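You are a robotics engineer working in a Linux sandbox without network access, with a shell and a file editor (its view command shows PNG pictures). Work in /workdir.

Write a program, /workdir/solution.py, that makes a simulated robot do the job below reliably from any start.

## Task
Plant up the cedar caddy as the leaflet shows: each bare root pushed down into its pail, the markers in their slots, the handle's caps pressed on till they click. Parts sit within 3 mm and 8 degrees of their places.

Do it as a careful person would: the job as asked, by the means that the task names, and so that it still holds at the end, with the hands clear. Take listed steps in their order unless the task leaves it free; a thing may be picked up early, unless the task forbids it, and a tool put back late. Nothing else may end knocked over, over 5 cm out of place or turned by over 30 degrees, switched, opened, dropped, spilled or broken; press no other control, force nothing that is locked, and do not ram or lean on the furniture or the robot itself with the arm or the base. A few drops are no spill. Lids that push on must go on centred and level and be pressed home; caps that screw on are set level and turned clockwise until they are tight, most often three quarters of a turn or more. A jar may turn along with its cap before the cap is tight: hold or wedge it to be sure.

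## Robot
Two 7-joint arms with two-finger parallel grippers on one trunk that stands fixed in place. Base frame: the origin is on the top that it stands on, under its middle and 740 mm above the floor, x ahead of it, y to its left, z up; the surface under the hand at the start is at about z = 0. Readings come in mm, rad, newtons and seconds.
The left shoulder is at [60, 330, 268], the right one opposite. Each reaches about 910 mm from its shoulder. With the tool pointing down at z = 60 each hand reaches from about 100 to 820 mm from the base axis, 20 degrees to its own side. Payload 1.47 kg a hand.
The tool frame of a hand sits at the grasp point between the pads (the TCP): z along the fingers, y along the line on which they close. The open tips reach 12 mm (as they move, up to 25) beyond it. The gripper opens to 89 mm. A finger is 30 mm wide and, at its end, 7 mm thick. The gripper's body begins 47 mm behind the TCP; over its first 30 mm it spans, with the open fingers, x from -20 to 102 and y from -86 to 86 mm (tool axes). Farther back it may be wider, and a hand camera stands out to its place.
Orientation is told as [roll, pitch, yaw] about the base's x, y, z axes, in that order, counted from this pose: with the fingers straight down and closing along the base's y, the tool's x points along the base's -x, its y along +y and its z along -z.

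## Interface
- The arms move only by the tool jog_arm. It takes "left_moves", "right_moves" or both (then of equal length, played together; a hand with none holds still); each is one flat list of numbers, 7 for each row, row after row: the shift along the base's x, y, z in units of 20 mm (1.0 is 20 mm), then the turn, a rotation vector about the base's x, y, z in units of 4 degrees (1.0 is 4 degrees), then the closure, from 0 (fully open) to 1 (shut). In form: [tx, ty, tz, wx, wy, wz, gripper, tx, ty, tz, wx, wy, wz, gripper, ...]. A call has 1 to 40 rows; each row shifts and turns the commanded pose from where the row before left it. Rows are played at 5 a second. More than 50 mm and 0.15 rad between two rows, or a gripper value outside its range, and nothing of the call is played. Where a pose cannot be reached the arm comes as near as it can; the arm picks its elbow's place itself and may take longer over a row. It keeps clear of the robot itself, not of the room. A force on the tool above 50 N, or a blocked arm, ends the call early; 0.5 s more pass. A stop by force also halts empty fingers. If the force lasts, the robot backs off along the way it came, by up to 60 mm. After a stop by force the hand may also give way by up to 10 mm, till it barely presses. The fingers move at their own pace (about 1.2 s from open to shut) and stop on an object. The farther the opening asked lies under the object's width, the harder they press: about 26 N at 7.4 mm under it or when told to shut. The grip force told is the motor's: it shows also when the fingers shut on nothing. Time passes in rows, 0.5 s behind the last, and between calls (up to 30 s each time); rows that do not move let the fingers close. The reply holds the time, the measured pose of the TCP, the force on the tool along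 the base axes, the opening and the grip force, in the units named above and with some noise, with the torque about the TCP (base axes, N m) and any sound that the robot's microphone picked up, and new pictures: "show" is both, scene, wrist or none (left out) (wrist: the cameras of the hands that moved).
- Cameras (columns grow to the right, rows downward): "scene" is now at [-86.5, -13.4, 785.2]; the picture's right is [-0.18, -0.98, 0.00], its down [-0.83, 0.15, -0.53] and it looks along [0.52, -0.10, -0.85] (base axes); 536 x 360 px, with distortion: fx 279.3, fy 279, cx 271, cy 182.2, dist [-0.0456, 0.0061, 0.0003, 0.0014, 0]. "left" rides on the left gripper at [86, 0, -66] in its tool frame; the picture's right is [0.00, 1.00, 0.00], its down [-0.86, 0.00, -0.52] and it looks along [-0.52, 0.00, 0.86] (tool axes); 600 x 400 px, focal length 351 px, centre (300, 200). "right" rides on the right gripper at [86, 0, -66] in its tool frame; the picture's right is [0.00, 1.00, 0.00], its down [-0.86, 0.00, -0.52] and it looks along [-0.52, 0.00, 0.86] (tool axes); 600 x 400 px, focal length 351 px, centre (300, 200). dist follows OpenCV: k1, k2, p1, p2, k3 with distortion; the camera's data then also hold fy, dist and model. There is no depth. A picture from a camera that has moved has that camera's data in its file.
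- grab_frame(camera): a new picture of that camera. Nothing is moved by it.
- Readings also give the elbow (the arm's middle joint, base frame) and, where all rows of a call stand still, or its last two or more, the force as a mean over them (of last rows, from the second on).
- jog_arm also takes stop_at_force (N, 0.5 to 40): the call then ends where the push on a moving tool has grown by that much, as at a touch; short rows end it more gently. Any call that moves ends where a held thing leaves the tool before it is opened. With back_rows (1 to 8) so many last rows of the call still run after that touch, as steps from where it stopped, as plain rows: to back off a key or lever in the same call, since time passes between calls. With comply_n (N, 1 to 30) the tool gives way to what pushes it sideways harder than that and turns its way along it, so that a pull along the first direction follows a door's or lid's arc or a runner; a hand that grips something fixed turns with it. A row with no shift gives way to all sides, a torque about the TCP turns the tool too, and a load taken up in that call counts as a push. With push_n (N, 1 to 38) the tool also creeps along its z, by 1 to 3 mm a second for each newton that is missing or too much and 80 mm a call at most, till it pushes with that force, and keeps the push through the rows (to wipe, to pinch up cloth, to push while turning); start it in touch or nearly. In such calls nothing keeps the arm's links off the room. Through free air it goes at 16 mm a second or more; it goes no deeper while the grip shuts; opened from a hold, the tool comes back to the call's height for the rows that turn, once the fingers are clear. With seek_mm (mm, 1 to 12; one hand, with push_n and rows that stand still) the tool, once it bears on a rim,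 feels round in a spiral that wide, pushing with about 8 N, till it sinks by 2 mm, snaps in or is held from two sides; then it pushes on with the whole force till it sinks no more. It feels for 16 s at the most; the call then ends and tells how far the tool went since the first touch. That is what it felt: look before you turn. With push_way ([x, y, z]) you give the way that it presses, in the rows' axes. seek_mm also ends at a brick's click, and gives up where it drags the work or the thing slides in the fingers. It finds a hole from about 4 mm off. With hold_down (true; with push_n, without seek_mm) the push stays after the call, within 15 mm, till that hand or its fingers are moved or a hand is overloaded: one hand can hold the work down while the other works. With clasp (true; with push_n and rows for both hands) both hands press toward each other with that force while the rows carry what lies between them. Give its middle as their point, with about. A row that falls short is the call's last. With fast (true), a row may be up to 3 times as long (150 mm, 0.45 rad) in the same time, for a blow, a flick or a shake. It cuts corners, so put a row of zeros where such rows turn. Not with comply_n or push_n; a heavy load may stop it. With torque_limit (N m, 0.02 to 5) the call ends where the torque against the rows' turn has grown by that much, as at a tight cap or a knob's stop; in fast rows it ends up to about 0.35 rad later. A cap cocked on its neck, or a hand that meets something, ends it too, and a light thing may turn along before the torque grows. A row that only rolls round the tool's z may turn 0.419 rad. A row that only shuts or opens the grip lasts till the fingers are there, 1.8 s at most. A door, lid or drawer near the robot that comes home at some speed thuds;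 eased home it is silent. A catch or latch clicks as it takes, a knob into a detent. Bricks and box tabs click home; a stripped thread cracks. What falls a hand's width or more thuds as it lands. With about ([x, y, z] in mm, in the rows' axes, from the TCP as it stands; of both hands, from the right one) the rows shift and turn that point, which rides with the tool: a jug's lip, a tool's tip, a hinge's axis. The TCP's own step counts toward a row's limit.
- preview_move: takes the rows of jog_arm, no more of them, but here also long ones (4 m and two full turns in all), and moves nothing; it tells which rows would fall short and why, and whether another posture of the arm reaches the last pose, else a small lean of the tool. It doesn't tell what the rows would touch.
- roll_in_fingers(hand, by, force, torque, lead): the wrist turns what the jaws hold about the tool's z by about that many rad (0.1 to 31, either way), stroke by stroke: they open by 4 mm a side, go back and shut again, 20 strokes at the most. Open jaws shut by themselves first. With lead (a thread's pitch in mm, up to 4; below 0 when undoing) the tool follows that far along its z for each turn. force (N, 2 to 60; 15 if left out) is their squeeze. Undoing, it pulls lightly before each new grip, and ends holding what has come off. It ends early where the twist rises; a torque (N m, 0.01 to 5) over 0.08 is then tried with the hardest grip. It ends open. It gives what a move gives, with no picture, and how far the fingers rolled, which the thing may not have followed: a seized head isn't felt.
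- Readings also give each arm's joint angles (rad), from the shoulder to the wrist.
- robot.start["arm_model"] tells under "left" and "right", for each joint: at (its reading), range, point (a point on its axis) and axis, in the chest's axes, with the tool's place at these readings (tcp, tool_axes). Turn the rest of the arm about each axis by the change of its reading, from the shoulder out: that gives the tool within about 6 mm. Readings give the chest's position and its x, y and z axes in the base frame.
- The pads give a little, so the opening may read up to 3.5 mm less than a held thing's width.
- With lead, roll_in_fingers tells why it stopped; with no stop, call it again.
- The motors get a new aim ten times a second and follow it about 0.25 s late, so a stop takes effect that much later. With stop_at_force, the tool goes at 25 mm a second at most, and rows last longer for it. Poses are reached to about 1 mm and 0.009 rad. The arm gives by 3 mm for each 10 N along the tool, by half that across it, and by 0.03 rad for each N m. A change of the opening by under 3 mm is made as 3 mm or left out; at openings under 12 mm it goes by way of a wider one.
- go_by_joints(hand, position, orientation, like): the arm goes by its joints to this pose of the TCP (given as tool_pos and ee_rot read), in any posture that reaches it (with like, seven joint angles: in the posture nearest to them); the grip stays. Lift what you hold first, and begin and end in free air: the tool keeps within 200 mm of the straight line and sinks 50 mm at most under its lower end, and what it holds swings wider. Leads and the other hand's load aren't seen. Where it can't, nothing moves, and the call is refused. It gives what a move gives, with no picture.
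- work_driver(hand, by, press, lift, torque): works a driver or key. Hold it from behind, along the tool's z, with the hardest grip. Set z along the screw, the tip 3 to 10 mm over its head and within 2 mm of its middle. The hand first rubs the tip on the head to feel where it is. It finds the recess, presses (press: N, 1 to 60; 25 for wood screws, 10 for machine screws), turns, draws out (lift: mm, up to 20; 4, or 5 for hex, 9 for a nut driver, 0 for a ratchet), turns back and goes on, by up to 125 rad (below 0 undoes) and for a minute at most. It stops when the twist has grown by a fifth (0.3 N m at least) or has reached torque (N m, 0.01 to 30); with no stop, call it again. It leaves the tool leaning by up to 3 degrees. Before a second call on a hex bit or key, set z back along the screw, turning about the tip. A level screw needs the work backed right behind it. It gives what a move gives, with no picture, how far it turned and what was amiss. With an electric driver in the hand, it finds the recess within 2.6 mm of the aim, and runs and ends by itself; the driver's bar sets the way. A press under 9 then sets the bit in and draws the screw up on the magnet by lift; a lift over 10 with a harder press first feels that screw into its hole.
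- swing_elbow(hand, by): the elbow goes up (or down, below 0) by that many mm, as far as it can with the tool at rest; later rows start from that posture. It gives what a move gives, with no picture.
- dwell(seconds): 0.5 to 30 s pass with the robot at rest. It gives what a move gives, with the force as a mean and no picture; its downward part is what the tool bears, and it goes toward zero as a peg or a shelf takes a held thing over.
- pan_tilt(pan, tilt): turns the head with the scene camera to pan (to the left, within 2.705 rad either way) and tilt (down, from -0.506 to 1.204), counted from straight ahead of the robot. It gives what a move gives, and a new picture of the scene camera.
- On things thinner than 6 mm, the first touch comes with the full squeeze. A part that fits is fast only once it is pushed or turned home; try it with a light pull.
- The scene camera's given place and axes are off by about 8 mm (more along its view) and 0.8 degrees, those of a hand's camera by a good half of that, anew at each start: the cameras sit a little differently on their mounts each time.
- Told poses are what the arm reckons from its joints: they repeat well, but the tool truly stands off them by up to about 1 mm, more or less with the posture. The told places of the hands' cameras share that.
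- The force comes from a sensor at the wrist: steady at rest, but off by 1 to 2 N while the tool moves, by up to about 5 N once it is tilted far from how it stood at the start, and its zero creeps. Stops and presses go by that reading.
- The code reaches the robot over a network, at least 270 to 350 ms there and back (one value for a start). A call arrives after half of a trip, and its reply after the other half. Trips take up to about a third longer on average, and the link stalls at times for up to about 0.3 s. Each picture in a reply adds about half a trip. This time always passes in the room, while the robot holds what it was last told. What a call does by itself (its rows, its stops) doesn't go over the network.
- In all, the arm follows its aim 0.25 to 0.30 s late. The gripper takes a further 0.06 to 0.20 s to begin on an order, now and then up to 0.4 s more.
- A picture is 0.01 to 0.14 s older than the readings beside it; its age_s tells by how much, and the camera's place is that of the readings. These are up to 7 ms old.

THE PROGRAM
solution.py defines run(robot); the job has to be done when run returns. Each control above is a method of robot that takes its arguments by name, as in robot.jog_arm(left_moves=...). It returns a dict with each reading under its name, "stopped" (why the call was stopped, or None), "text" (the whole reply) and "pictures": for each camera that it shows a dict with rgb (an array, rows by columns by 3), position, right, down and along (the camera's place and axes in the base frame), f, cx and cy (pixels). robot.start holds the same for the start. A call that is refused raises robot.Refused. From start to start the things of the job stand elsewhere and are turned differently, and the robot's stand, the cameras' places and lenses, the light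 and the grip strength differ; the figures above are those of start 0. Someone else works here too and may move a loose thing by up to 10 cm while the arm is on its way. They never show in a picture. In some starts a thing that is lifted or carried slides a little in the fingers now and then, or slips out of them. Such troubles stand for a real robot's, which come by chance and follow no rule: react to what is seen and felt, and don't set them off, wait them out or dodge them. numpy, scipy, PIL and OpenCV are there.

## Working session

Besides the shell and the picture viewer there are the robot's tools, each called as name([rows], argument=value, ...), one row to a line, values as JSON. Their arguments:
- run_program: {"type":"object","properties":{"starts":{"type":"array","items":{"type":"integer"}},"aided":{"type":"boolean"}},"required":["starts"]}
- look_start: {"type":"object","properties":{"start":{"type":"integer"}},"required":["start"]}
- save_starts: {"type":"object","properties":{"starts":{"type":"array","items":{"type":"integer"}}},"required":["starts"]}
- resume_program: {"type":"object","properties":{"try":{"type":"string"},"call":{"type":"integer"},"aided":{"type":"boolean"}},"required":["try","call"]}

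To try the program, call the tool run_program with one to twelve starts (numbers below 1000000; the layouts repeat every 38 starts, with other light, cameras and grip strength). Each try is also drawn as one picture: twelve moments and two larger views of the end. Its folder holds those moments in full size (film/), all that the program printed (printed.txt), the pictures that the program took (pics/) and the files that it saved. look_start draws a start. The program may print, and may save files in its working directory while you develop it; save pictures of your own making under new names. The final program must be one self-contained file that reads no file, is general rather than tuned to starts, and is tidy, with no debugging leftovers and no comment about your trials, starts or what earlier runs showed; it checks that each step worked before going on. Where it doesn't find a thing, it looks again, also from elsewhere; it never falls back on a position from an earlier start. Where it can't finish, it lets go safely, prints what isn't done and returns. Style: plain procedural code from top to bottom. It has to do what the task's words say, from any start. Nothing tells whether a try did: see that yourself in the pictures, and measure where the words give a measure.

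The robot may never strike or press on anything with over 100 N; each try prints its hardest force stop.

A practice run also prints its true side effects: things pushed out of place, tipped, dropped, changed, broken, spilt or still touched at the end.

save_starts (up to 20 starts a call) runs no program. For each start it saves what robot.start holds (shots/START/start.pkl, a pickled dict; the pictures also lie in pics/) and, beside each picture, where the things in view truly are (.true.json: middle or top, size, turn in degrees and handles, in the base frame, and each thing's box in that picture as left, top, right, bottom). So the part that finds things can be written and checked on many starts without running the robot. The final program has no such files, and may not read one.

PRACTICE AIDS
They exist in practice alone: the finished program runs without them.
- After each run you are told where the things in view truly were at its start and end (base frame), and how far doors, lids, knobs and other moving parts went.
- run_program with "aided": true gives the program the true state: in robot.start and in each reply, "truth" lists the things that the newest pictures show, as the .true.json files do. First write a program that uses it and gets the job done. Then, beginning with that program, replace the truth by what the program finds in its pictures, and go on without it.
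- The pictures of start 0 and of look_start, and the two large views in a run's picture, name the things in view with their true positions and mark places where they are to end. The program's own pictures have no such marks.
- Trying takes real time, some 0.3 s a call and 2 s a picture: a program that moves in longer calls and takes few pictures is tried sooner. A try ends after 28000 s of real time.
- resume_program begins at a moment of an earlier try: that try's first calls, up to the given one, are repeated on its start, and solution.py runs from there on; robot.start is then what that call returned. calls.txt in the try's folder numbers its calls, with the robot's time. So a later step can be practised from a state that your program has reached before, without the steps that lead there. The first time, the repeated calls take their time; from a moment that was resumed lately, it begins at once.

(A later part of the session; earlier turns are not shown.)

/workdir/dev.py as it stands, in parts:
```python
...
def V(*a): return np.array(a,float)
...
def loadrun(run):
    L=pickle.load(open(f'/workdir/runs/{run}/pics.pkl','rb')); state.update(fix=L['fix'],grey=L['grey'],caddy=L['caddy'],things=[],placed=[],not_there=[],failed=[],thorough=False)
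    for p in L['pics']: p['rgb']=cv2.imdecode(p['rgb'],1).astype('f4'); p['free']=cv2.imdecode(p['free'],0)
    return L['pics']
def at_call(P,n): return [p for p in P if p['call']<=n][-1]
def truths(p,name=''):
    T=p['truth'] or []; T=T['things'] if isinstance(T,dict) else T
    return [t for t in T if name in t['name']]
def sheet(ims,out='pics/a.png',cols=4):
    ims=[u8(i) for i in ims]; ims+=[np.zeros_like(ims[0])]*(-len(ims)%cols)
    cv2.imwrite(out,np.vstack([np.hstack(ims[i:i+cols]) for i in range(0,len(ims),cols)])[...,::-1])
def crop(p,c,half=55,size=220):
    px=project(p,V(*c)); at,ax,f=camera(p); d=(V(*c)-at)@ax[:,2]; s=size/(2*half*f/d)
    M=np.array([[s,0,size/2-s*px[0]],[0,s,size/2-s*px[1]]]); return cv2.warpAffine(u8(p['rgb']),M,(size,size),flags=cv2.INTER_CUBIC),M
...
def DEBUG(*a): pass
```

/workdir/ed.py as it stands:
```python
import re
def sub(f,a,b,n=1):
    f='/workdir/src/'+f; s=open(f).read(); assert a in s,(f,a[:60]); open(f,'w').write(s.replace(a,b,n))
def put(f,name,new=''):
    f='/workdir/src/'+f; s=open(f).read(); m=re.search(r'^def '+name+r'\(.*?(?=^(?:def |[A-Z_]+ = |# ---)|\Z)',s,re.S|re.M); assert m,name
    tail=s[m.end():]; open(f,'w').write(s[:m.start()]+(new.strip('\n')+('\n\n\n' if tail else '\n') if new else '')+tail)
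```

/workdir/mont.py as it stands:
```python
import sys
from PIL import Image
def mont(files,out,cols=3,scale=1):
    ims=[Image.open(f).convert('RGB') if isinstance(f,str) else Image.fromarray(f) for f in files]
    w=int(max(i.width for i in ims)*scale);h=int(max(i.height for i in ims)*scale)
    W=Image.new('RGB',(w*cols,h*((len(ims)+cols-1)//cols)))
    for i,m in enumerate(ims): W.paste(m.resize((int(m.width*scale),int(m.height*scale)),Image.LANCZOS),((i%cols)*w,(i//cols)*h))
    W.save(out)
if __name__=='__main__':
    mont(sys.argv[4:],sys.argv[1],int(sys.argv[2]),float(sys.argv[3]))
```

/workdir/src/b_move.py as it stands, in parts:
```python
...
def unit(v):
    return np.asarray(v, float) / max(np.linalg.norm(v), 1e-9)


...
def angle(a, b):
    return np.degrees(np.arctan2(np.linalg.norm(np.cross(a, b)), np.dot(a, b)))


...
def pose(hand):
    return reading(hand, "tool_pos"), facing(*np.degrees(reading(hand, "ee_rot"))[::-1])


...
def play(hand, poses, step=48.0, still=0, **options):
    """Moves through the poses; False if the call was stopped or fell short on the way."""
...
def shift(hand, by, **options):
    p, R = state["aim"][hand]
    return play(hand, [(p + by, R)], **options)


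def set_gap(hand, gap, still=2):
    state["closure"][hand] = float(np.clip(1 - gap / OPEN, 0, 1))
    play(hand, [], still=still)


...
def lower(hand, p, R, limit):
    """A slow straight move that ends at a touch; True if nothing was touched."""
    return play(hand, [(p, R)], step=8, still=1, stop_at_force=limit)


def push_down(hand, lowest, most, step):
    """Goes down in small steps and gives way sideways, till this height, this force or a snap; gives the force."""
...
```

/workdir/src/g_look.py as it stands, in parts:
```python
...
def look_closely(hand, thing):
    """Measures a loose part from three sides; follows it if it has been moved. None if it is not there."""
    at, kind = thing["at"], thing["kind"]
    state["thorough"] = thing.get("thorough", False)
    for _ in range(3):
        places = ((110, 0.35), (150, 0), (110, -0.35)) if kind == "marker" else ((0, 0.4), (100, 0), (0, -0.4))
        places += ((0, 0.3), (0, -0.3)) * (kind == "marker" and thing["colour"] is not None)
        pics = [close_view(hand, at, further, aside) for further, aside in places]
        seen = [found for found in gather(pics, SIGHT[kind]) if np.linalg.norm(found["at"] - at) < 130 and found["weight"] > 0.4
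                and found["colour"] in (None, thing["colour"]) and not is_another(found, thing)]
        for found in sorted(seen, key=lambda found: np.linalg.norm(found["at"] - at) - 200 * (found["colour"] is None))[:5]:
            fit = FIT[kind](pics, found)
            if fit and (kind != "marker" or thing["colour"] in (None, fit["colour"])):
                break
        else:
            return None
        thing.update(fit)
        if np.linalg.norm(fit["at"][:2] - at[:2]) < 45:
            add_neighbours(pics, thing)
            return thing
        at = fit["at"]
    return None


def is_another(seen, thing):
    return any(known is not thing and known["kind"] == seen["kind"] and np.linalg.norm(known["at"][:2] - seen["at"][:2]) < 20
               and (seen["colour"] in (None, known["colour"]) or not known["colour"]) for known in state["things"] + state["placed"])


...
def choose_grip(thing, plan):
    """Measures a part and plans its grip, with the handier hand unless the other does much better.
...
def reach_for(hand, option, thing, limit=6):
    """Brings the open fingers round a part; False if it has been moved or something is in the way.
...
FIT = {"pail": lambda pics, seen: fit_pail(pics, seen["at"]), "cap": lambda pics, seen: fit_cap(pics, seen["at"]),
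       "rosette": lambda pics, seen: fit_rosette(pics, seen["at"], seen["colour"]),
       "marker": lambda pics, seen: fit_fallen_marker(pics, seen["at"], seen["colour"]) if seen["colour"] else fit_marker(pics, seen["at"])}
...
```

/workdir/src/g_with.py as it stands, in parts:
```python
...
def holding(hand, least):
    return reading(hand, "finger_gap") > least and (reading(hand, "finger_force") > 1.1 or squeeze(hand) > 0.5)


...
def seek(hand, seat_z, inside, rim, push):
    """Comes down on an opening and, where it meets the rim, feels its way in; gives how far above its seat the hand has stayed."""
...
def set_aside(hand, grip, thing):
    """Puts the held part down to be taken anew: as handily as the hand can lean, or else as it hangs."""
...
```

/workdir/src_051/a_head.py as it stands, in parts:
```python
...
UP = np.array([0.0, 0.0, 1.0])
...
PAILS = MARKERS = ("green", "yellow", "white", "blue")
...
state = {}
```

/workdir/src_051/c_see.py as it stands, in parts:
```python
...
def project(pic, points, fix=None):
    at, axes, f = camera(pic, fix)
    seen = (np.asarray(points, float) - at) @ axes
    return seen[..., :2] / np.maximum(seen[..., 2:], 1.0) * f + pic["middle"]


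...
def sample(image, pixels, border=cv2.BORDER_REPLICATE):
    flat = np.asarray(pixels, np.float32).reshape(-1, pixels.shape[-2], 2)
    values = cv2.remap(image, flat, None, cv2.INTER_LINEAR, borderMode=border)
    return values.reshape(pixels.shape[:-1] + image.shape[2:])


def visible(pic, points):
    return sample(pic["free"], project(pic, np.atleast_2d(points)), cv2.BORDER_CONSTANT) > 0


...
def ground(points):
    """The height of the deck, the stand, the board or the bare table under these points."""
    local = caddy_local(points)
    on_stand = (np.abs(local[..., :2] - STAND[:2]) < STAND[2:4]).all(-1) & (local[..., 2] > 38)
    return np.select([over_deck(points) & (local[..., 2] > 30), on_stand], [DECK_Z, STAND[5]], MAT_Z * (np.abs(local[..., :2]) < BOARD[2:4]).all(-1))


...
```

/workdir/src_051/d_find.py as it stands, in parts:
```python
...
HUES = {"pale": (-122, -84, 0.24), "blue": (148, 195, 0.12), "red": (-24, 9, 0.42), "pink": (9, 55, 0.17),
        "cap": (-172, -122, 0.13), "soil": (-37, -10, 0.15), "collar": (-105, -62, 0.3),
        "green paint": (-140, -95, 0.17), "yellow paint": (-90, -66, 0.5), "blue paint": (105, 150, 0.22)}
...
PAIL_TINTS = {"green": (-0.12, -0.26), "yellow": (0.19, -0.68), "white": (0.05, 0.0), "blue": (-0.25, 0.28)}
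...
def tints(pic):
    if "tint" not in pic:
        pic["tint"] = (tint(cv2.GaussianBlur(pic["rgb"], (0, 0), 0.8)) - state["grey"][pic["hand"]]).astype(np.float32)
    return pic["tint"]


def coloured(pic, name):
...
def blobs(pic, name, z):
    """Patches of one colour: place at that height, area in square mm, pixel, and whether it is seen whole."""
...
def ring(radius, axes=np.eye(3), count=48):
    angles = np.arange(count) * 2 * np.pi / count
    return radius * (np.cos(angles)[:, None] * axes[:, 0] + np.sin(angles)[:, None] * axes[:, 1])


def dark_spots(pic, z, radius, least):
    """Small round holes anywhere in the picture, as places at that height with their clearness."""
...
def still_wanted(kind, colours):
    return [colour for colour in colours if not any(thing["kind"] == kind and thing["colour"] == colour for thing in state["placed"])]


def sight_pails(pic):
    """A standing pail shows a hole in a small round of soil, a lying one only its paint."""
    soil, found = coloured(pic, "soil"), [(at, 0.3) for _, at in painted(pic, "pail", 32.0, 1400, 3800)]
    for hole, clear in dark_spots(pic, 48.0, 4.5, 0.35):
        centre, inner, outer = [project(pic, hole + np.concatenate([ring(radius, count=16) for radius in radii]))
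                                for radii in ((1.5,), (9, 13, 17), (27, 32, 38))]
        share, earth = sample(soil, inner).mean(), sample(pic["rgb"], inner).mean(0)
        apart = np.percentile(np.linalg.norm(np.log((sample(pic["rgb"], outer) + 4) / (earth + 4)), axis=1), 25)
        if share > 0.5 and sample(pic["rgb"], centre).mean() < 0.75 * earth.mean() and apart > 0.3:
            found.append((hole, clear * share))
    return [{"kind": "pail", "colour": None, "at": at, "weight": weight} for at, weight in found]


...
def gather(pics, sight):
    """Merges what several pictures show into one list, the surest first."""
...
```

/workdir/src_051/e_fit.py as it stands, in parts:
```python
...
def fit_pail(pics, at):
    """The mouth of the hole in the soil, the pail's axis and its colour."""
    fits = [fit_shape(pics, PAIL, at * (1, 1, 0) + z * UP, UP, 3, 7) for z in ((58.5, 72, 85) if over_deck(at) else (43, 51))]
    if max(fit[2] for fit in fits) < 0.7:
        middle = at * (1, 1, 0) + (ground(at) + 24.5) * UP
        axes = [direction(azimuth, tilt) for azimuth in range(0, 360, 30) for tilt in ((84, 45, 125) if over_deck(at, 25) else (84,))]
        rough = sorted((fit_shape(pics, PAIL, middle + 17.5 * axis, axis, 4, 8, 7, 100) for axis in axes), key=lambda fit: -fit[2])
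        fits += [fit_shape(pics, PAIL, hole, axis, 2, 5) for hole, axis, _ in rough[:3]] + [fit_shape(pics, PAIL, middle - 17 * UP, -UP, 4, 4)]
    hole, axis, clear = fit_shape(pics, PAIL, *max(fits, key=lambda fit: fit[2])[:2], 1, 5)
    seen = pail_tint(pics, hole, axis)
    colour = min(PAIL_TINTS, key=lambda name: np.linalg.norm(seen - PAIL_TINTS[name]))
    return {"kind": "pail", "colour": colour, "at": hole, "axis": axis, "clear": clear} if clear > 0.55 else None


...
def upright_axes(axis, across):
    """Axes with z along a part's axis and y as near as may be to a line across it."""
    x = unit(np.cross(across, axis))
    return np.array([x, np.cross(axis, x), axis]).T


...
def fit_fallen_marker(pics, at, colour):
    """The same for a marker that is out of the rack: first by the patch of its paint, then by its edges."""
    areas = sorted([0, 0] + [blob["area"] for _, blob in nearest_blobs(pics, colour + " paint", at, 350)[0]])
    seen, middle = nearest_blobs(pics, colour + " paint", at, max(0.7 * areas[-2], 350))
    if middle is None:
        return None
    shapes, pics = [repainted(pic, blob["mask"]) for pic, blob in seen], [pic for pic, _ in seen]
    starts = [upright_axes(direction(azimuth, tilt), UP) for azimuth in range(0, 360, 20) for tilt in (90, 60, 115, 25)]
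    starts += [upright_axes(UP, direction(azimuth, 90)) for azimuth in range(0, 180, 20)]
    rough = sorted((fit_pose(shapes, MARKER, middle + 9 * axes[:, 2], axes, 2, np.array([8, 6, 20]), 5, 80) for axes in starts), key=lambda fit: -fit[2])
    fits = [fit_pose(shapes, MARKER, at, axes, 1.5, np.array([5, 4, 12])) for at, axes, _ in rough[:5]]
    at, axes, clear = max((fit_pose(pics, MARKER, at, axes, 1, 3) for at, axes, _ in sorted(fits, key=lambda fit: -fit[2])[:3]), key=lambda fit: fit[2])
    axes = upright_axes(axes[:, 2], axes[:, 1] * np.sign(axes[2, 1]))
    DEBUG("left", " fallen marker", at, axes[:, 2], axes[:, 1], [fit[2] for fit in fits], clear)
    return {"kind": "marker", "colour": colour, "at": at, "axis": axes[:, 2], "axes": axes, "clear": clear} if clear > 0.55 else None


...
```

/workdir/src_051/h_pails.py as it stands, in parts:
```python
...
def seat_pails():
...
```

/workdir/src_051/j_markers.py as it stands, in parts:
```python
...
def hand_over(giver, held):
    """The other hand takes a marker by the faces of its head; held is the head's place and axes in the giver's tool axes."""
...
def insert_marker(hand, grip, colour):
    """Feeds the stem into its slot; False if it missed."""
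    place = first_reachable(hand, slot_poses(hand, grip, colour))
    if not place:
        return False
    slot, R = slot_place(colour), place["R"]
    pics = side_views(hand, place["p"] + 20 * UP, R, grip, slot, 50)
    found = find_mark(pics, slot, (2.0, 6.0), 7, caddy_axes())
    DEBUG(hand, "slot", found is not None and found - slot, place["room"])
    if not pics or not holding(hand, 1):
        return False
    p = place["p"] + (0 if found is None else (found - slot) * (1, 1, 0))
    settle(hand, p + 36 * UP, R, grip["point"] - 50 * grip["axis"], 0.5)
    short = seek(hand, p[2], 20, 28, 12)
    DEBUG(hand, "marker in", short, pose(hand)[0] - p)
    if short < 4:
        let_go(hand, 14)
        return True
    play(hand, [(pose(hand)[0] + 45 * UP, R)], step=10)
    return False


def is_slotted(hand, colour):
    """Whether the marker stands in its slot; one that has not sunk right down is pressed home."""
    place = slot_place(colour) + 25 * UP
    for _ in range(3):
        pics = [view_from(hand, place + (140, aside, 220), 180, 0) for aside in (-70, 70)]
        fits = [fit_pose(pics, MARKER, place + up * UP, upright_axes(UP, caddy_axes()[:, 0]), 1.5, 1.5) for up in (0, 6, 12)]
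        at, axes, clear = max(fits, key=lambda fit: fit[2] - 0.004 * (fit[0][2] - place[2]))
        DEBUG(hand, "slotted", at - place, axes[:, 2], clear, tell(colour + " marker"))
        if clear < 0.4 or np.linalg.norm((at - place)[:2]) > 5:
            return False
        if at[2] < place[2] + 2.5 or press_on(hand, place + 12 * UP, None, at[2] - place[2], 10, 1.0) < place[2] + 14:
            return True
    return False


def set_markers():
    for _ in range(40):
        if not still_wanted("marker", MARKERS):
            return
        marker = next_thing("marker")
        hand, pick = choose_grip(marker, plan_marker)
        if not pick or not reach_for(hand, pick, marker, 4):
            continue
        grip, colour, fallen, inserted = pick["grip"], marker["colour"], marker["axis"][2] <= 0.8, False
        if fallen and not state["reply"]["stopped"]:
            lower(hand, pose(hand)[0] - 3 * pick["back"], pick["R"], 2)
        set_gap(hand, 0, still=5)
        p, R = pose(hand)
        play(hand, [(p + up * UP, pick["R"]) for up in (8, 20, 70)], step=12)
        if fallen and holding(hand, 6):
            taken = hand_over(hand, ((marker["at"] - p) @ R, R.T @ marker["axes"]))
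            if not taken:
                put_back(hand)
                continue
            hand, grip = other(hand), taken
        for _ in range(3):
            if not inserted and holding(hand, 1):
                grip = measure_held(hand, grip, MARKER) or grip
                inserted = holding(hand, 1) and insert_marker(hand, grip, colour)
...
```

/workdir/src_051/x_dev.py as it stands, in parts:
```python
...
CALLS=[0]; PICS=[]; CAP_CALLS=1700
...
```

```bash
cd /workdir; sed -n '/^#844/,/^#854/p;/^#896/,/^#906/p' runs/053_start67/debug.txt | cut -c1-200; sed -n '844,852p;896,904p' runs/053_start67/calls.txt; grep -l handed runs/*/debug.txt; grep -h -B6 " handed" runs/04*/debug.txt | grep "marker [a-z]* \[\|handed\|STOP" | cut -c1-150 | tail -24; cat > t_x.py <<'E'
from dev import *
P=loadrun('053_start67')
ims=[]
for n in (847,899):
    p=at_call(P,n); q,R=p['poses']['left']; print(n,p['call'],q,R[:,2],R[:,1],truths(p,'blue marker'))
    ims.append(p['rgb'])
sheet(ims,cols=2)
E
python t_x.py
```

```text
#844 t1605 l marker blue [275.4 158.1 10.5] [-0.92 -0.39 0.04] 0.87 8 (2.06 21.75 90 12 26) | F [-1. -1.1 0.4] gap 14.0 0.0  
#847 t1614 l there 0.80 [0.49 0.41 0.34] | F [-1.4 -1.  0.2] gap 26.0 0.0  
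#850 STOP stopped in row 3 (left hand): the held thing left the tool; the commanded pose is now the 
#854 t1629 l slotted [-0.4 5.5 5. ] [-0.07 0.13 0.99] 0.41 ((blue marker (294.00 166.00 10.00) 90)) | F [-1.4 -1.  0.3] gap 0.0 22.8  
#896 t1699 l marker blue [275.4 158.5 10.3] [-0.92 -0.39 0.03] 0.86 12 (2.55 15.96 90 12 26) | F [-1. -0.4 0.7] gap 0.0 22.3  
#899 t1708 l there 0.82 [0.5 0.23 0.16] | F [-1.1 -0.4 0.3] gap 26.0 0.0  
#901 STOP stopped in row 2 (left hand): the force on the tool passed its limit at 55 N (the readings
#902 STOP stopped in row 3 (left hand): the held thing left the tool; the commanded pose is now the 
#906 t1722 l slotted [-0.3 5.3 4.7] [-0.04 0.13 0.99] 0.40 ((blue marker (294.00 166.00 10.00) 90)) | F [-0.9 -0.3 0.1] gap 0.0 22.5  
844 1609.8 s preview_move
845 1612.8 s jog_arm
846 1614.5 s jog_arm
847 1614.8 s grab_frame
848 1617.8 s jog_arm
849 1620.5 s jog_arm
850 1621.6 s jog_arm
851 1626.3 s jog_arm
852 1626.6 s grab_frame
896 1703.8 s preview_move
897 1706.9 s jog_arm
898 1708.5 s jog_arm
899 1708.8 s grab_frame
900 1711.9 s jog_arm
901 1713.4 s jog_arm
902 1714.5 s jog_arm
903 1719.2 s jog_arm
904 1719.5 s grab_frame
runs/047_start13/debug.txt
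runs/047_start18/debug.txt
runs/047_start5/debug.txt
runs/049_start21/debug.txt
#239 t514 l  marker fit [103.3 134.7 55.9] [-0.03 0.07 1. ] 0.36 [ 0.12 -0.16] | F [-0.4 0.5 -0.8] gap 13.9 0.0  
#239 t514 l  marker fit [109.9 204.8 60.1] [0.  0.01 1. ] 0.72 [-0.5  0.37] | F [-0.4 0.5 -0.8] gap 13.9 0.0  
#240 t514 l marker yellow [444.5 -58.4 17.1] [-0.82 -0.05 -0.56] 0.72 2 (5.36 17.55 105 12 26) | F [-0.4 0.5 -0.8] gap 13.9 0.0  
#255 t549 r handed [330.2 -0.4 331. ] [ 0.  -0.73 0.68] [0.03 0.68 0.73] 0.76 | F [ 0.7 -0.5 -0.3] gap 23.6 0.0  
#200 t416 l  marker fit [ 99. 268.6 54.4] [0.1 0.02 0.99] 0.42 [ 0.01 -0. ] | F [-0.8 0.5 -1.6] gap 20.0 0.0  
#200 t416 l  marker fit [109.5 345.1 60.1] [ 0.06 -0.01 1. ] 0.75 [0.05 0. ] | F [-0.8 0.5 -1.6] gap 20.0 0.0  
#200 t416 l  marker fit [109.6 204.8 59.9] [0.05 0.  1. ] 0.76 [-0.4  0.33] | F [-0.8 0.5 -1.6] gap 20.0 0.0  
#201 t416 l marker green [507.7 78.3 16.8] [ 0.85 0.01 -0.53] 0.87 24 (11.14 10.50 90 12 26) | F [-0.8 0.5 -1.6] gap 20.0 0.0  
#217 t459 r handed [329.7 -1.1 330.4] [ 0.  -0.72 0.7 ] [-0.01 0.7  0.72] 0.77 | F [ 0.1 0.1 -0.1] gap 24.0 0.1  
#193 t411 l  marker fit [101.9 269.5 59.3] [ 0.17 -0.01 0.98] 0.43 [ 0.04 -0.03] | F [ 1.1 -0.6 -0.3] gap 20.1 0.0  
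#193 t411 l  marker fit [110.2 205.3 61.3] [0.02 0.02 1. ] 0.72 [-0.14 0.22] | F [ 1.1 -0.6 -0.3] gap 20.1 0.0  
#193 t411 l  marker fit [109.9 345.3 60.3] [ 0.01 -0.  1. ] 0.62 [ 0.07 -0.02] | F [ 1.1 -0.6 -0.3] gap 20.1 0.0  
#194 t411 l marker green [395. 181.8 10.5] [-1.  0.01 0.01] 0.88 12 (4.21 9.55 90 12 26) | F [ 1.1 -0.6 -0.3] gap 20.1 0.0  
#209 t446 r handed [330.4  0.8 328.7] [-0.  -0.71 0.71] [-0.01 0.71 0.71] 0.76 | F [-0.7 -0.1 -1. ] gap 24.1 0.0  
#552 t1227 l  marker fit [108.1 138.3 58.6] [-0.05 0.08 1. ] 0.38 [ 0.02 -0.01] | F [ 0.9 -0.3 -0.2] gap 29.9 0.0  
#552 t1227 l  marker fit [109.8 205.2 60. ] [ 0.02 -0.  1. ] 0.71 [-0.31 0.29] | F [ 0.9 -0.3 -0.2] gap 29.9 0.0  
#553 t1227 l marker yellow [537.7 34.3 21. ] [0.98 0.  0.19] 0.82 2 (1.82 34.16 60 12 26) | F [ 0.9 -0.3 -0.2] gap 29.9 0.0  
#569 t1271 r handed [330.9  1. 331.7] [-0.01 -0.68 0.73] [0.  0.73 0.68] 0.79 | F [-1.2 -0.6 -0.8] gap 24.1 0.1  
#590 t1324 l  marker fit [110.6 137.  60.8] [-0.02 0.05 1. ] 0.38 [ 0.02 -0.01] | F [ 0.9 -0.2 0. ] gap 24.1 0.1  
#590 t1324 l  marker fit [109.9 205.1 60.2] [ 0.01 -0.  1. ] 0.71 [-0.34 0.31] | F [ 0.9 -0.2 0. ] gap 24.1 0.1  
#591 t1324 l marker yellow [537.7 34.8 21.3] [0.98 0.  0.2 ] 0.81 4 (1.55 32.25 75 12 26) | F [ 0.9 -0.2 0. ] gap 24.1 0.1  
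#607 t1368 r handed [330.9  0.8 332.5] [-0.01 -0.69 0.72] [-0.  0.72 0.69] 0.80 | F [-1.2 -0.8 -0.5] gap 24.1 0.1  
#446 t983 l marker green [342.8 239.6 10. ] [ 0.19 0.98 -0.01] 0.92 12 (4.22 9.86 90 12 26) | F [ 1.1 0.6 -0.5] gap 13.9 0.0  
#460 t1020 r handed [329.3  0. 329.5] [-0.02 -0.7  0.72] [0.  0.72 0.7 ] 0.77 | F [ 0. -1.5 -0.7] gap 23.5 0.0  
847 847 [316.4 175.5  77.2] [-0.03 -0.02 -1.  ] [ 0.39 -0.92  0.  ] [{'name': 'blue marker', 'centre': [294.0, 166.0, 10.0], 'size': [40.0, 3.0, 64.0], 'yaw': -67.0, 'tilt': 90, 'foot_top_z': [8.0, 11.0]}]
899 899 [309.4 172.9  77.7] [-0.03 -0.01 -1.  ] [ 0.39 -0.92  0.  ] [{'name': 'blue marker', 'centre': [294.0, 166.0, 10.0], 'size': [40.0, 3.0, 64.0], 'yaw': -67.0, 'tilt': 90, 'foot_top_z': [8.0, 11.0]}]
```

View /workdir/pics/a.png

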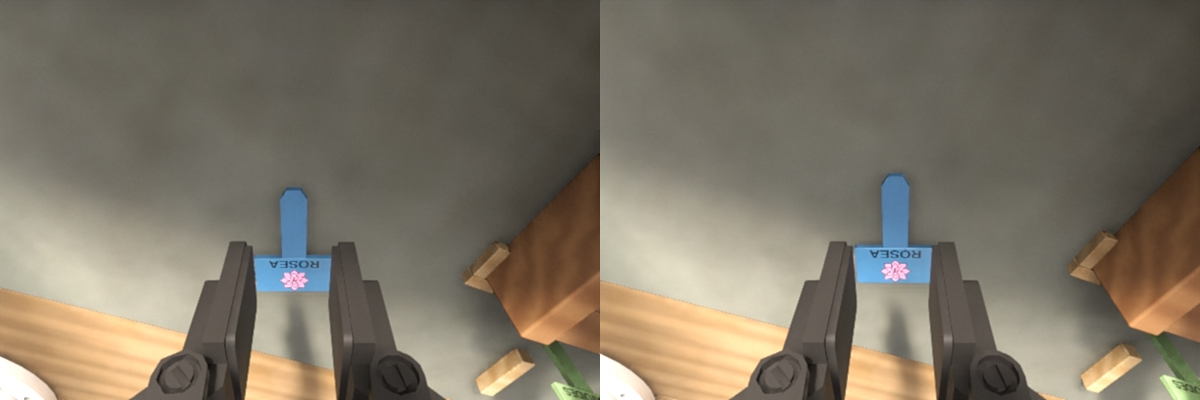

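```bash
cd /workdir; grep -h " slotted" runs/053*/debug.txt | sed 's/.*\] \([0-9.]*\) ((.*(\([0-9.]*\) [-0-9.]* \([0-9.]*\)).*/\1 \3/' | awk '{if($2==48)a=a" "$1; else b=b" "$1} END{print a; print b}' | cut -c1-400; sed -n '/^#12[0-9]/p' runs/053_start72/debug.txt | cut -c1-200; cat > t_x.py <<'E'
from dev import *
P=loadrun('053_start72')
pics=[p for p in P if 119<p['call']<=127]
for p in pics:
    print(p['call'],p['at'],[(s['at'],round(s['weight'],2)) for s in sight_pails(p)], [(h,round(c,2)) for h,c in dark_spots(p,48.,4.5,0.2) if np.linalg.norm(h[:2]-(552,189))<15], [(b['at'],b['area']) for b in blobs(p,'green paint',32.) if np.linalg.norm(b['at'][:2]-(547,189))<40])
print([(g['at'],g['weight']) for g in gather(pics,sight_pails)])
print(fit_pail(pics,V(550,189,45)))
sheet([p['rgb'] for p in pics]+[cv2.resize(crop(p,(550,189,40),60,400)[0],(600,400)) for p in pics],cols=len(pics))
E
python t_x.py
```

```text
 0.73 0.79 0.73 0.68 0.77 0.77 0.79 0.76 0.74 0.77 0.78 0.73 0.72 0.73 0.74 0.71 0.75 0.76 0.76 0.73 0.75 0.74 0.76 0.74 0.72 0.79 0.77 0.75 0.69 0.75 0.74 0.71 0.65 0.68 0.75 0.77 0.76 0.72 0.76 0.76 0.76 0.74
 0.36 0.39 0.43 0.41 0.38 0.40 0.39 0.40 0.40 0.38 0.40 0.42 0.39 0.42 0.41 0.39 0.41 0.39 0.39 0.39 0.39 0.40 0.40 0.39 0.41 0.40 0.40 0.41 0.40 0.39 0.41 0.40 0.42
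#125 BY JOINTS
#127 t298 l not there pail [550.2 189.5 44.8] | F [ 0.4 -0.2 0.1] gap 68.0 0.1  
120 [565.3 305.  305.5] [(array([346.24, 241.26,  32.  ]), 0.3)] [(array([551.23, 189.05,  48.  ]), np.float32(0.94))] [(array([559.52, 165.76,  32.  ]), np.float64(488.5892624669488)), (array([536.24, 203.29,  32.  ]), np.float64(528.9834862381402))]
122 [666.  190.  305.7] [(array([543.73, 188.43,  32.  ]), 0.3)] [(array([540.53, 193.15,  48.  ]), np.float32(0.26)), (array([551.53, 188.15,  48.  ]), np.float32(0.93)), (array([556.53, 202.15,  48.  ]), np.float32(0.28)), (array([563.53, 195.15,  48.  ]), np.float32(0.35))] [(array([543.73, 188.43,  32.  ]), np.float64(2923.000967515311))]
127 [564.6  72.2 304.3] [] [(array([543.73, 194.16,  48.  ]), np.float32(0.26)), (array([550.73, 188.16,  48.  ]), np.float32(0.92)), (array([554.73, 198.16,  48.  ]), np.float32(0.37)), (array([562.73, 179.16,  48.  ]), np.float32(0.45))] [(array([557.45, 210.9 ,  32.  ]), np.float64(556.5118246814482)), (array([538.08, 170.83,  32.  ]), np.float64(514.1562151745534))]
[(array([543.73, 188.43,  32.  ]), np.float64(0.23762532225783242)), (array([346.24, 241.26,  32.  ]), np.float64(0.1678311973012522))]
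{'kind': 'pail', 'colour': 'green', 'at': array([551.6 , 188.42,  46.83]), 'axis': array([ 0.27, -0.01,  0.96]), 'clear': np.float64(0.8313198798890609)}
```

View /workdir/pics/a.png

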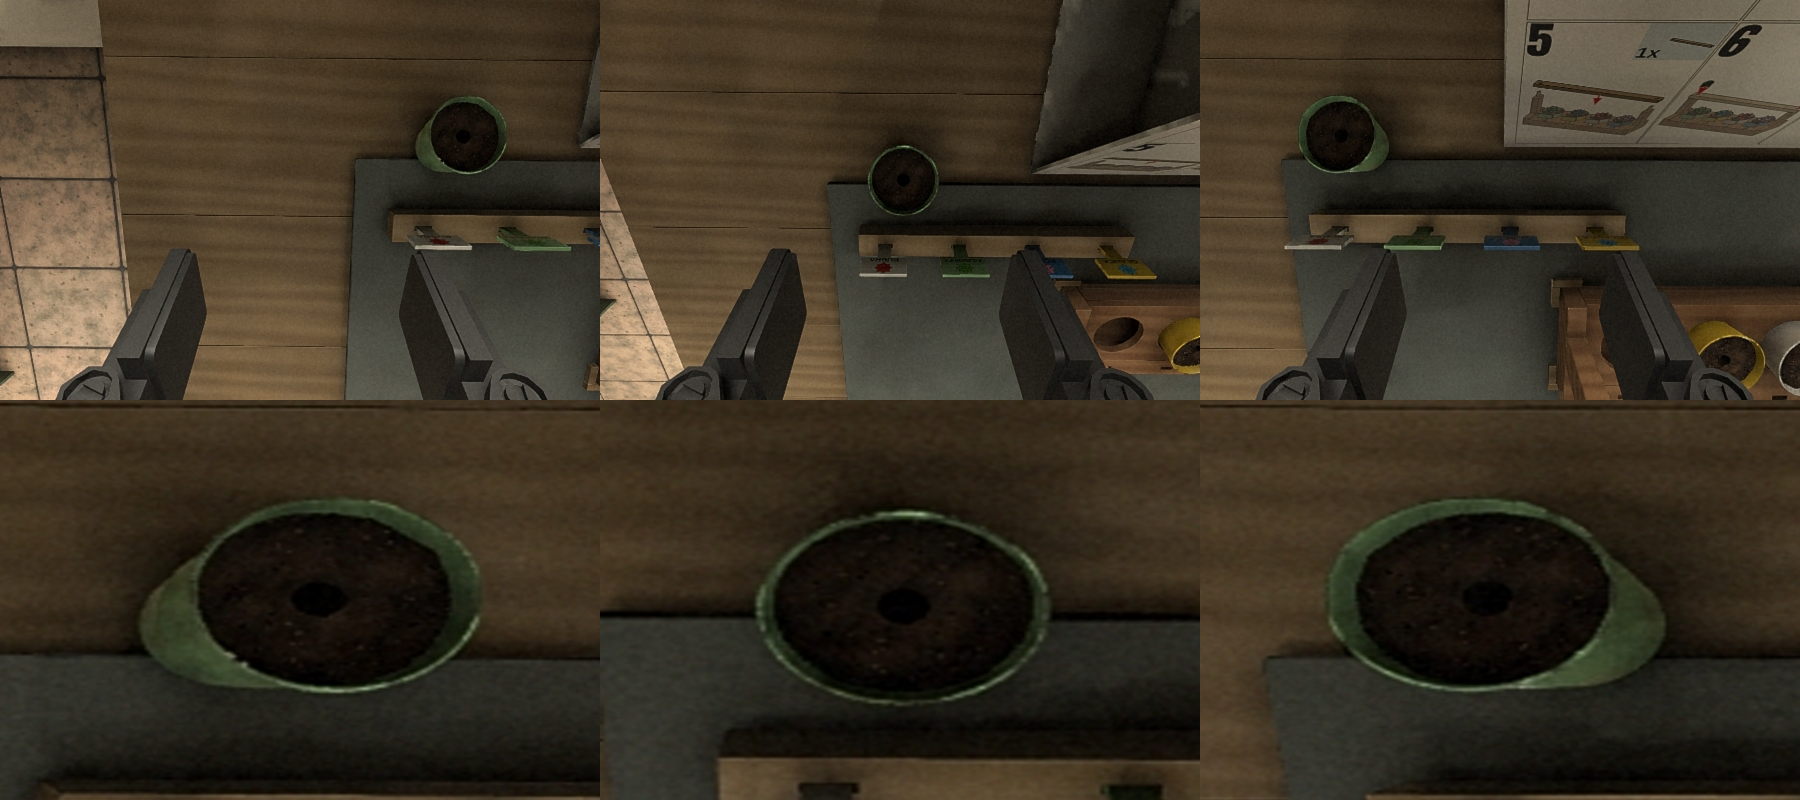

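```bash
cd /workdir; cat > t_x.py <<'E'
from dev import *
for run in sorted(glob.glob('runs/052_*')):
    run=os.path.basename(run); P=loadrun(run); rows=[]
    for p in P[:40:2]:
        for t in truths(p,'pail'):
            if t['tilt']>5: continue
            hole=V(*t['centre'])+(0,0,17.5)
            pts=hole+np.concatenate([ring(r,count=16) for r in (9,13,17)])
            if not visible(p,pts).all() or np.linalg.norm(unit(hole-p['at'])[:2])>0.5: continue
            px=project(p,pts); a,b=np.median(sample(tints(p),px),0)
            rows.append((np.degrees(np.arctan2(b,a)),np.hypot(a,b),sample(coloured(p,'soil'),px).mean(),sample(p['rgb'],px).mean(),p['hand']=='left'))
    r=np.array(rows)
    for h in (0,1):
        q=r[r[:,4]==h]
        if len(q): print(run,h,len(q),'hue',np.percentile(q[:,0],(10,50,90)).round(),'str',np.percentile(q[:,1],(10,50,90)),'share',np.percentile(q[:,2],(10,50)),'light',np.median(q[:,3]).round())
P=loadrun('053_start72')
for p in [p for p in P if 119<p['call']<=127]:
    hole=V(551.5,188.4,47); px=project(p,hole+np.concatenate([ring(r,count=16) for r in (9,13,17)])); a,b=np.median(sample(tints(p),px),0)
    earth=sample(p['rgb'],px).mean(0); outer=project(p,hole+np.concatenate([ring(r,count=16) for r in (27,32,38)]))
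    print(np.degrees(np.arctan2(b,a)),np.hypot(a,b),sample(coloured(p,'soil'),px).mean(),earth,sample(p['rgb'],project(p,hole+ring(1.5,count=16))).mean(),np.percentile(np.linalg.norm(np.log((sample(p['rgb'], outer) + 4) / (earth + 4)), axis=1), 25))
E
python t_x.py
```

```text
052_start38 0 3 hue [-30. -28. -27.] str [0.27 0.27 0.28] share [0.76 0.98] light 70.0
052_start38 1 13 hue [-29. -28. -27.] str [0.26 0.26 0.27] share [0.99 1.  ] light 59.0
052_start39 0 3 hue [-25. -25. -24.] str [0.25 0.26 0.26] share [1. 1.] light 47.0
052_start39 1 8 hue [-25. -25. -24.] str [0.25 0.26 0.27] share [0.99 1.  ] light 46.0
052_start40 0 3 hue [-26. -24. -23.] str [0.25 0.25 0.26] share [0.96 0.98] light 64.0
052_start40 1 11 hue [-27. -25. -23.] str [0.25 0.25 0.27] share [1. 1.] light 63.0
052_start41 0 3 hue [-26. -24. -24.] str [0.25 0.25 0.26] share [1. 1.] light 63.0
052_start41 1 7 hue [-27. -26. -24.] str [0.25 0.27 0.27] share [0.99 1.  ] light 62.0
052_start42 0 4 hue [-25. -25. -24.] str [0.25 0.26 0.27] share [0.99 1.  ] light 54.0
052_start42 1 15 hue [-27. -25. -23.] str [0.25 0.26 0.27] share [1. 1.] light 61.0
052_start43 0 4 hue [-25. -25. -24.] str [0.24 0.25 0.26] share [1. 1.] light 50.0
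052_start43 1 14 hue [-27. -26. -23.] str [0.25 0.26 0.27] share [0.93 0.97] light 45.0
052_start44 0 7 hue [-30. -29. -28.] str [0.27 0.28 0.28] share [0.97 0.99] light 32.0
052_start44 1 10 hue [-30. -27. -25.] str [0.24 0.25 0.28] share [1. 1.] light 41.0
052_start45 0 4 hue [-29. -28. -26.] str [0.27 0.27 0.28] share [0.9  0.96] light 27.0
052_start45 1 12 hue [-30. -27. -23.] str [0.24 0.26 0.29] share [0.94 0.98] light 39.0
052_start67 0 3 hue [-28. -25. -24.] str [0.25 0.25 0.27] share [0.97 0.98] light 48.0
052_start67 1 10 hue [-29. -25. -22.] str [0.24 0.25 0.28] share [1. 1.] light 53.0
052_start71 0 11 hue [-26. -25. -23.] str [0.24 0.26 0.27] share [1. 1.] light 63.0
052_start71 1 7 hue [-26. -25. -23.] str [0.24 0.25 0.27] share [0.99 1.  ] light 66.0
052_start72 0 3 hue [-28. -27. -26.] str [0.27 0.27 0.28] share [1. 1.] light 28.0
052_start72 1 6 hue [-28. -27. -25.] str [0.25 0.27 0.28] share [0.84 0.89] light 32.0
052_start74 0 3 hue [-26. -25. -25.] str [0.26 0.27 0.28] share [0.99 1.  ] light 60.0
052_start74 1 10 hue [-26. -25. -24.] str [0.26 0.27 0.28] share [1. 1.] light 54.0
-36.148132 0.37439156 0.5012207 [21.6  14.7   8.87] 1.5784912 1.1833601
-36.33241 0.35838 0.48842368 [20.76 14.23  8.48] 1.3289999 0.88943833
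-33.909557 0.35055742 0.49515787 [20.13 14.01  8.69] 1.9108276 1.3642796
```

```bash
cd /workdir; cat > e1.py <<'E'
from ed import *
sub('d_find.py','''        if share > 0.5 and sample(pic["rgb"], centre).mean() < 0.75 * earth.mean() and apart > 0.3:
            found.append((hole, clear * share))''','''        earthy = (share > 0.5 and apart > 0.3) or (share > 0.1 and apart > 0.6 and clear > 0.8)
        if earthy and sample(pic["rgb"], centre).mean() < 0.75 * earth.mean():
            found.append((hole, clear * max(share, 0.5)))''')
sub('d_find.py','"soil": (-37, -10, 0.15)','"soil": (-39, -10, 0.15)')
sub('e_fit.py','colour = min(PAIL_TINTS, key=','colour = min(still_wanted("pail", PAILS), key=')
sub('g_look.py','''        for found in sorted(seen, key=lambda found: np.linalg.norm(found["at"] - at) - 200 * (found["colour"] is None))[:5]:
            fit = FIT[kind](pics, found)
            if fit and (kind != "marker" or thing["colour"] in (None, fit["colour"])):
                break
''','''        seen = sorted(seen, key=lambda found: np.linalg.norm(found["at"] - at) - 200 * (found["colour"] is None))[:5]
        for found in seen + [thing] * (kind == "pail"):
            fit = FIT[kind](pics, found)
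            if fit and kind == "pail" and (is_another(dict(fit, colour=None), thing) or (found is thing and fit["clear"] < 0.7)):
                continue
            if fit and (kind != "marker" or thing["colour"] in (None, fit["colour"])):
                break
''')
sub('e_fit.py','''    axes = upright_axes(axes[:, 2], axes[:, 1] * np.sign(axes[2, 1]))
''','''    axes = upright_axes(axes[:, 2], axes[:, 1] * np.sign(axes[2, 1]))
    if angle(axes[:, 1], UP) < 5 and abs(at[2] - 1.5 - ground(at)) < 2.5:
        axes = upright_axes(unit(axes[:, 2] * (1, 1, 0)), UP)
''')
sub('j_markers.py','''        if fallen and not state["reply"]["stopped"]:
            lower(hand, pose(hand)[0] - 3 * pick["back"], pick["R"], 2)
        set_gap(hand, 0, still=5)
''','''        if fallen:
            state["aim"][hand] = pose(hand)[0] + 2 * UP, pick["R"]
            play(hand, [(state["aim"][hand][0] + UP, pick["R"])])
            push_down(hand, pick["p"][2] - 3, 2.5, 0.8)
        set_gap(hand, 8 * fallen, still=5)
''')
sub('j_markers.py','''            state["aim"][hand] = pose(hand)[0] + 2 * UP, pick["R"]
            play(hand, [(state["aim"][hand][0] + UP, pick["R"])])
''','''            play(hand, [(pose(hand)[0] + 2.5 * UP, pick["R"])])
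''')
sub('j_markers.py','if clear < 0.4 or np.linalg.norm((at - place)[:2]) > 5:','if clear < 0.53 or np.linalg.norm((at - place)[:2]) > 5:')
sub('j_markers.py','short = seek(hand, p[2], 20, 28, 12)','short = seek(hand, p[2], 20, 33, 12)')
sub('j_markers.py','if short < 4:','if short < 9:')
sub('j_markers.py','''            taken = hand_over(''','''            DEBUG(hand, "pinched", p - pick["p"])
            taken = hand_over(''')
E
python e1.py; cat > x6.py <<'E'
def lay_markers():
    if state['grey'] and state['robot'].start['pictures']['left']['rgb'].mean()<62: seat_pails()
    for marker in [t for t in state['things'] if t['kind']=='marker'][:3]:
        hand,pick=choose_grip(marker,plan_marker)
        if not pick or not reach_for(hand,pick,marker,4): continue
        set_gap(hand,0,still=5); shift(hand,70*UP,step=12)
        if holding(hand,1): set_aside(hand,pick['grip'],marker)
    global CAP_CALLS
    CAP_CALLS=CALLS[0]+560
E
python build.py look_round,lay_markers,set_markers - - x6.py; python - <<'E'
import cv2,glob
for f in sorted(glob.glob('/workdir/runs/053_*/pics/000_left.png')): print(f[14:26],round(cv2.imread(f).mean()),end='; ')
E
cat > t_x.py <<'E'
from dev import *
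P=loadrun('053_start72')
pics=[p for p in P if 119<p['call']<=127]
print([(g['at'],g['weight']) for g in gather(pics,sight_pails)])
for run in ('052_start72','052_start44','052_start45','052_start38','052_start71'):
    P=loadrun(run); print(run,[(g['at'][:2].round().tolist(),round(g['weight'],1)) for g in gather([p for p in P if p['call']<50],sight_pails)][:7])
E
python t_x.py
```

```text
053_start38/ 77; 053_start39/ 88; 053_start40/ 114; 053_start41/ 115; 053_start42/ 102; 053_start43/ 88; 053_start44/ 85; 053_start45/ 74; 053_start67/ 88; 053_start71/ 126; 053_start72/ 69; 053_start74/ 108; [(array([550.51, 188.45,  46.57]), np.float64(1.5486310897647884)), (array([346.24, 241.26,  32.  ]), np.float64(0.1678311973012522))]
052_start72 [([388.0, 82.0], np.float64(10.0)), ([298.0, 81.0], np.float64(6.9)), ([363.0, 228.0], np.float64(3.7)), ([416.0, -453.0], np.float64(1.7)), ([308.0, -130.0], np.float64(1.0)), ([551.0, 188.0], np.float64(0.9)), ([234.0, -268.0], np.float64(0.9))]
052_start44 [([483.0, -167.0], np.float64(15.0)), ([388.0, 82.0], np.float64(8.2)), ([310.0, 219.0], np.float64(4.1)), ([424.0, 216.0], np.float64(4.0)), ([240.0, -285.0], np.float64(1.3)), ([267.0, -98.0], np.float64(0.7)), ([376.0, -603.0], np.float64(0.5))]
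052_start45 [([468.0, -104.0], np.float64(17.0)), ([299.0, 82.0], np.float64(6.7)), ([317.0, 189.0], np.float64(6.1)), ([435.0, 280.0], np.float64(3.4)), ([308.0, -160.0], np.float64(1.0)), ([308.0, -102.0], np.float64(0.9)), ([308.0, -54.0], np.float64(0.8))]
052_start38 [([377.0, 111.0], np.float64(7.4)), ([299.0, 133.0], np.float64(6.0)), ([426.0, 231.0], np.float64(4.9)), ([275.0, -131.0], np.float64(3.7)), ([323.0, 304.0], np.float64(2.7)), ([293.0, 59.0], np.float64(1.2)), ([225.0, -232.0], np.float64(1.0))]
052_start71 [([467.0, -235.0], np.float64(14.1)), ([389.0, 31.0], np.float64(9.4)), ([311.0, 185.0], np.float64(3.5)), ([411.0, 166.0], np.float64(3.3)), ([414.0, 1.0], np.float64(0.7)), ([376.0, 389.0], np.float64(0.7)), ([272.0, 384.0], np.float64(0.3))]
```

```bash
cd /workdir; cat > e1.py <<'E'
from ed import *
sub('d_find.py','''        earthy = (share > 0.5 and apart > 0.3) or (share > 0.1 and apart > 0.6 and clear > 0.8)
        if earthy and sample(pic["rgb"], centre).mean() < 0.75 * earth.mean():
            found.append((hole, clear * max(share, 0.5)))''','''        least = 0.15 if state["thorough"] and clear > 0.8 and apart > 0.6 else 0.5
        if share > least and sample(pic["rgb"], centre).mean() < 0.75 * earth.mean() and apart > 0.3:
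            found.append((hole, clear * share))''')
E
python e1.py; python t_x.py; sed -i 's/"soil": (-39/"soil": (-37/' src/d_find.py; python t_x.py
```

```text
[(array([550.51, 188.45,  46.57]), np.float64(1.5486310897647884)), (array([346.24, 241.26,  32.  ]), np.float64(0.1678311973012522))]
052_start72 [([388.0, 82.0], np.float64(10.0)), ([298.0, 81.0], np.float64(6.9)), ([363.0, 228.0], np.float64(3.7)), ([419.0, -452.0], np.float64(1.3)), ([308.0, -130.0], np.float64(1.0)), ([551.0, 188.0], np.float64(0.9)), ([234.0, -268.0], np.float64(0.9))]
052_start44 [([483.0, -167.0], np.float64(15.0)), ([388.0, 82.0], np.float64(8.2)), ([310.0, 219.0], np.float64(4.1)), ([424.0, 216.0], np.float64(4.0)), ([240.0, -285.0], np.float64(1.3)), ([267.0, -98.0], np.float64(0.7)), ([376.0, -603.0], np.float64(0.5))]
052_start45 [([468.0, -104.0], np.float64(17.0)), ([299.0, 82.0], np.float64(6.7)), ([317.0, 189.0], np.float64(6.1)), ([435.0, 280.0], np.float64(3.4)), ([308.0, -160.0], np.float64(1.0)), ([308.0, -102.0], np.float64(0.9)), ([308.0, -54.0], np.float64(0.8))]
052_start38 [([376.0, 111.0], np.float64(7.1)), ([299.0, 133.0], np.float64(6.0)), ([426.0, 231.0], np.float64(4.9)), ([275.0, -131.0], np.float64(3.7)), ([323.0, 304.0], np.float64(2.7)), ([293.0, 59.0], np.float64(1.2)), ([225.0, -232.0], np.float64(1.0))]
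052_start71 [([467.0, -235.0], np.float64(14.1)), ([389.0, 31.0], np.float64(9.4)), ([311.0, 185.0], np.float64(3.5)), ([411.0, 166.0], np.float64(3.3)), ([414.0, 1.0], np.float64(0.7)), ([376.0, 389.0], np.float64(0.7)), ([272.0, 384.0], np.float64(0.3))]
[(array([543.73, 188.43,  32.  ]), np.float64(0.23762532225783242)), (array([346.24, 241.26,  32.  ]), np.float64(0.1678311973012522))]
052_start72 [([388.0, 82.0], np.float64(8.9)), ([298.0, 81.0], np.float64(6.7)), ([363.0, 228.0], np.float64(3.7)), ([419.0, -452.0], np.float64(1.3)), ([234.0, -268.0], np.float64(0.9)), ([308.0, -128.0], np.float64(0.7)), ([235.0, -9.0], np.float64(0.6))]
052_start44 [([483.0, -167.0], np.float64(14.6)), ([388.0, 82.0], np.float64(7.6)), ([310.0, 219.0], np.float64(4.1)), ([424.0, 216.0], np.float64(3.9)), ([240.0, -285.0], np.float64(1.3)), ([267.0, -98.0], np.float64(0.7)), ([376.0, -603.0], np.float64(0.5))]
052_start45 [([468.0, -104.0], np.float64(15.8)), ([299.0, 82.0], np.float64(6.7)), ([317.0, 189.0], np.float64(6.1)), ([434.0, 280.0], np.float64(3.1)), ([422.0, 63.0], np.float64(0.5)), ([233.0, -39.0], np.float64(0.4)), ([278.0, -14.0], np.float64(0.3))]
052_start38 [([376.0, 111.0], np.float64(6.8)), ([299.0, 133.0], np.float64(5.8)), ([426.0, 231.0], np.float64(4.8)), ([275.0, -131.0], np.float64(3.7)), ([323.0, 304.0], np.float64(2.7)), ([293.0, 59.0], np.float64(1.2)), ([225.0, -232.0], np.float64(1.0))]
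052_start71 [([467.0, -235.0], np.float64(14.1)), ([389.0, 30.0], np.float64(8.9)), ([311.0, 185.0], np.float64(3.5)), ([411.0, 166.0], np.float64(3.3)), ([395.0, 395.0], np.float64(0.3)), ([272.0, 384.0], np.float64(0.3)), ([334.0, 384.0], np.float64(0.1))]
```

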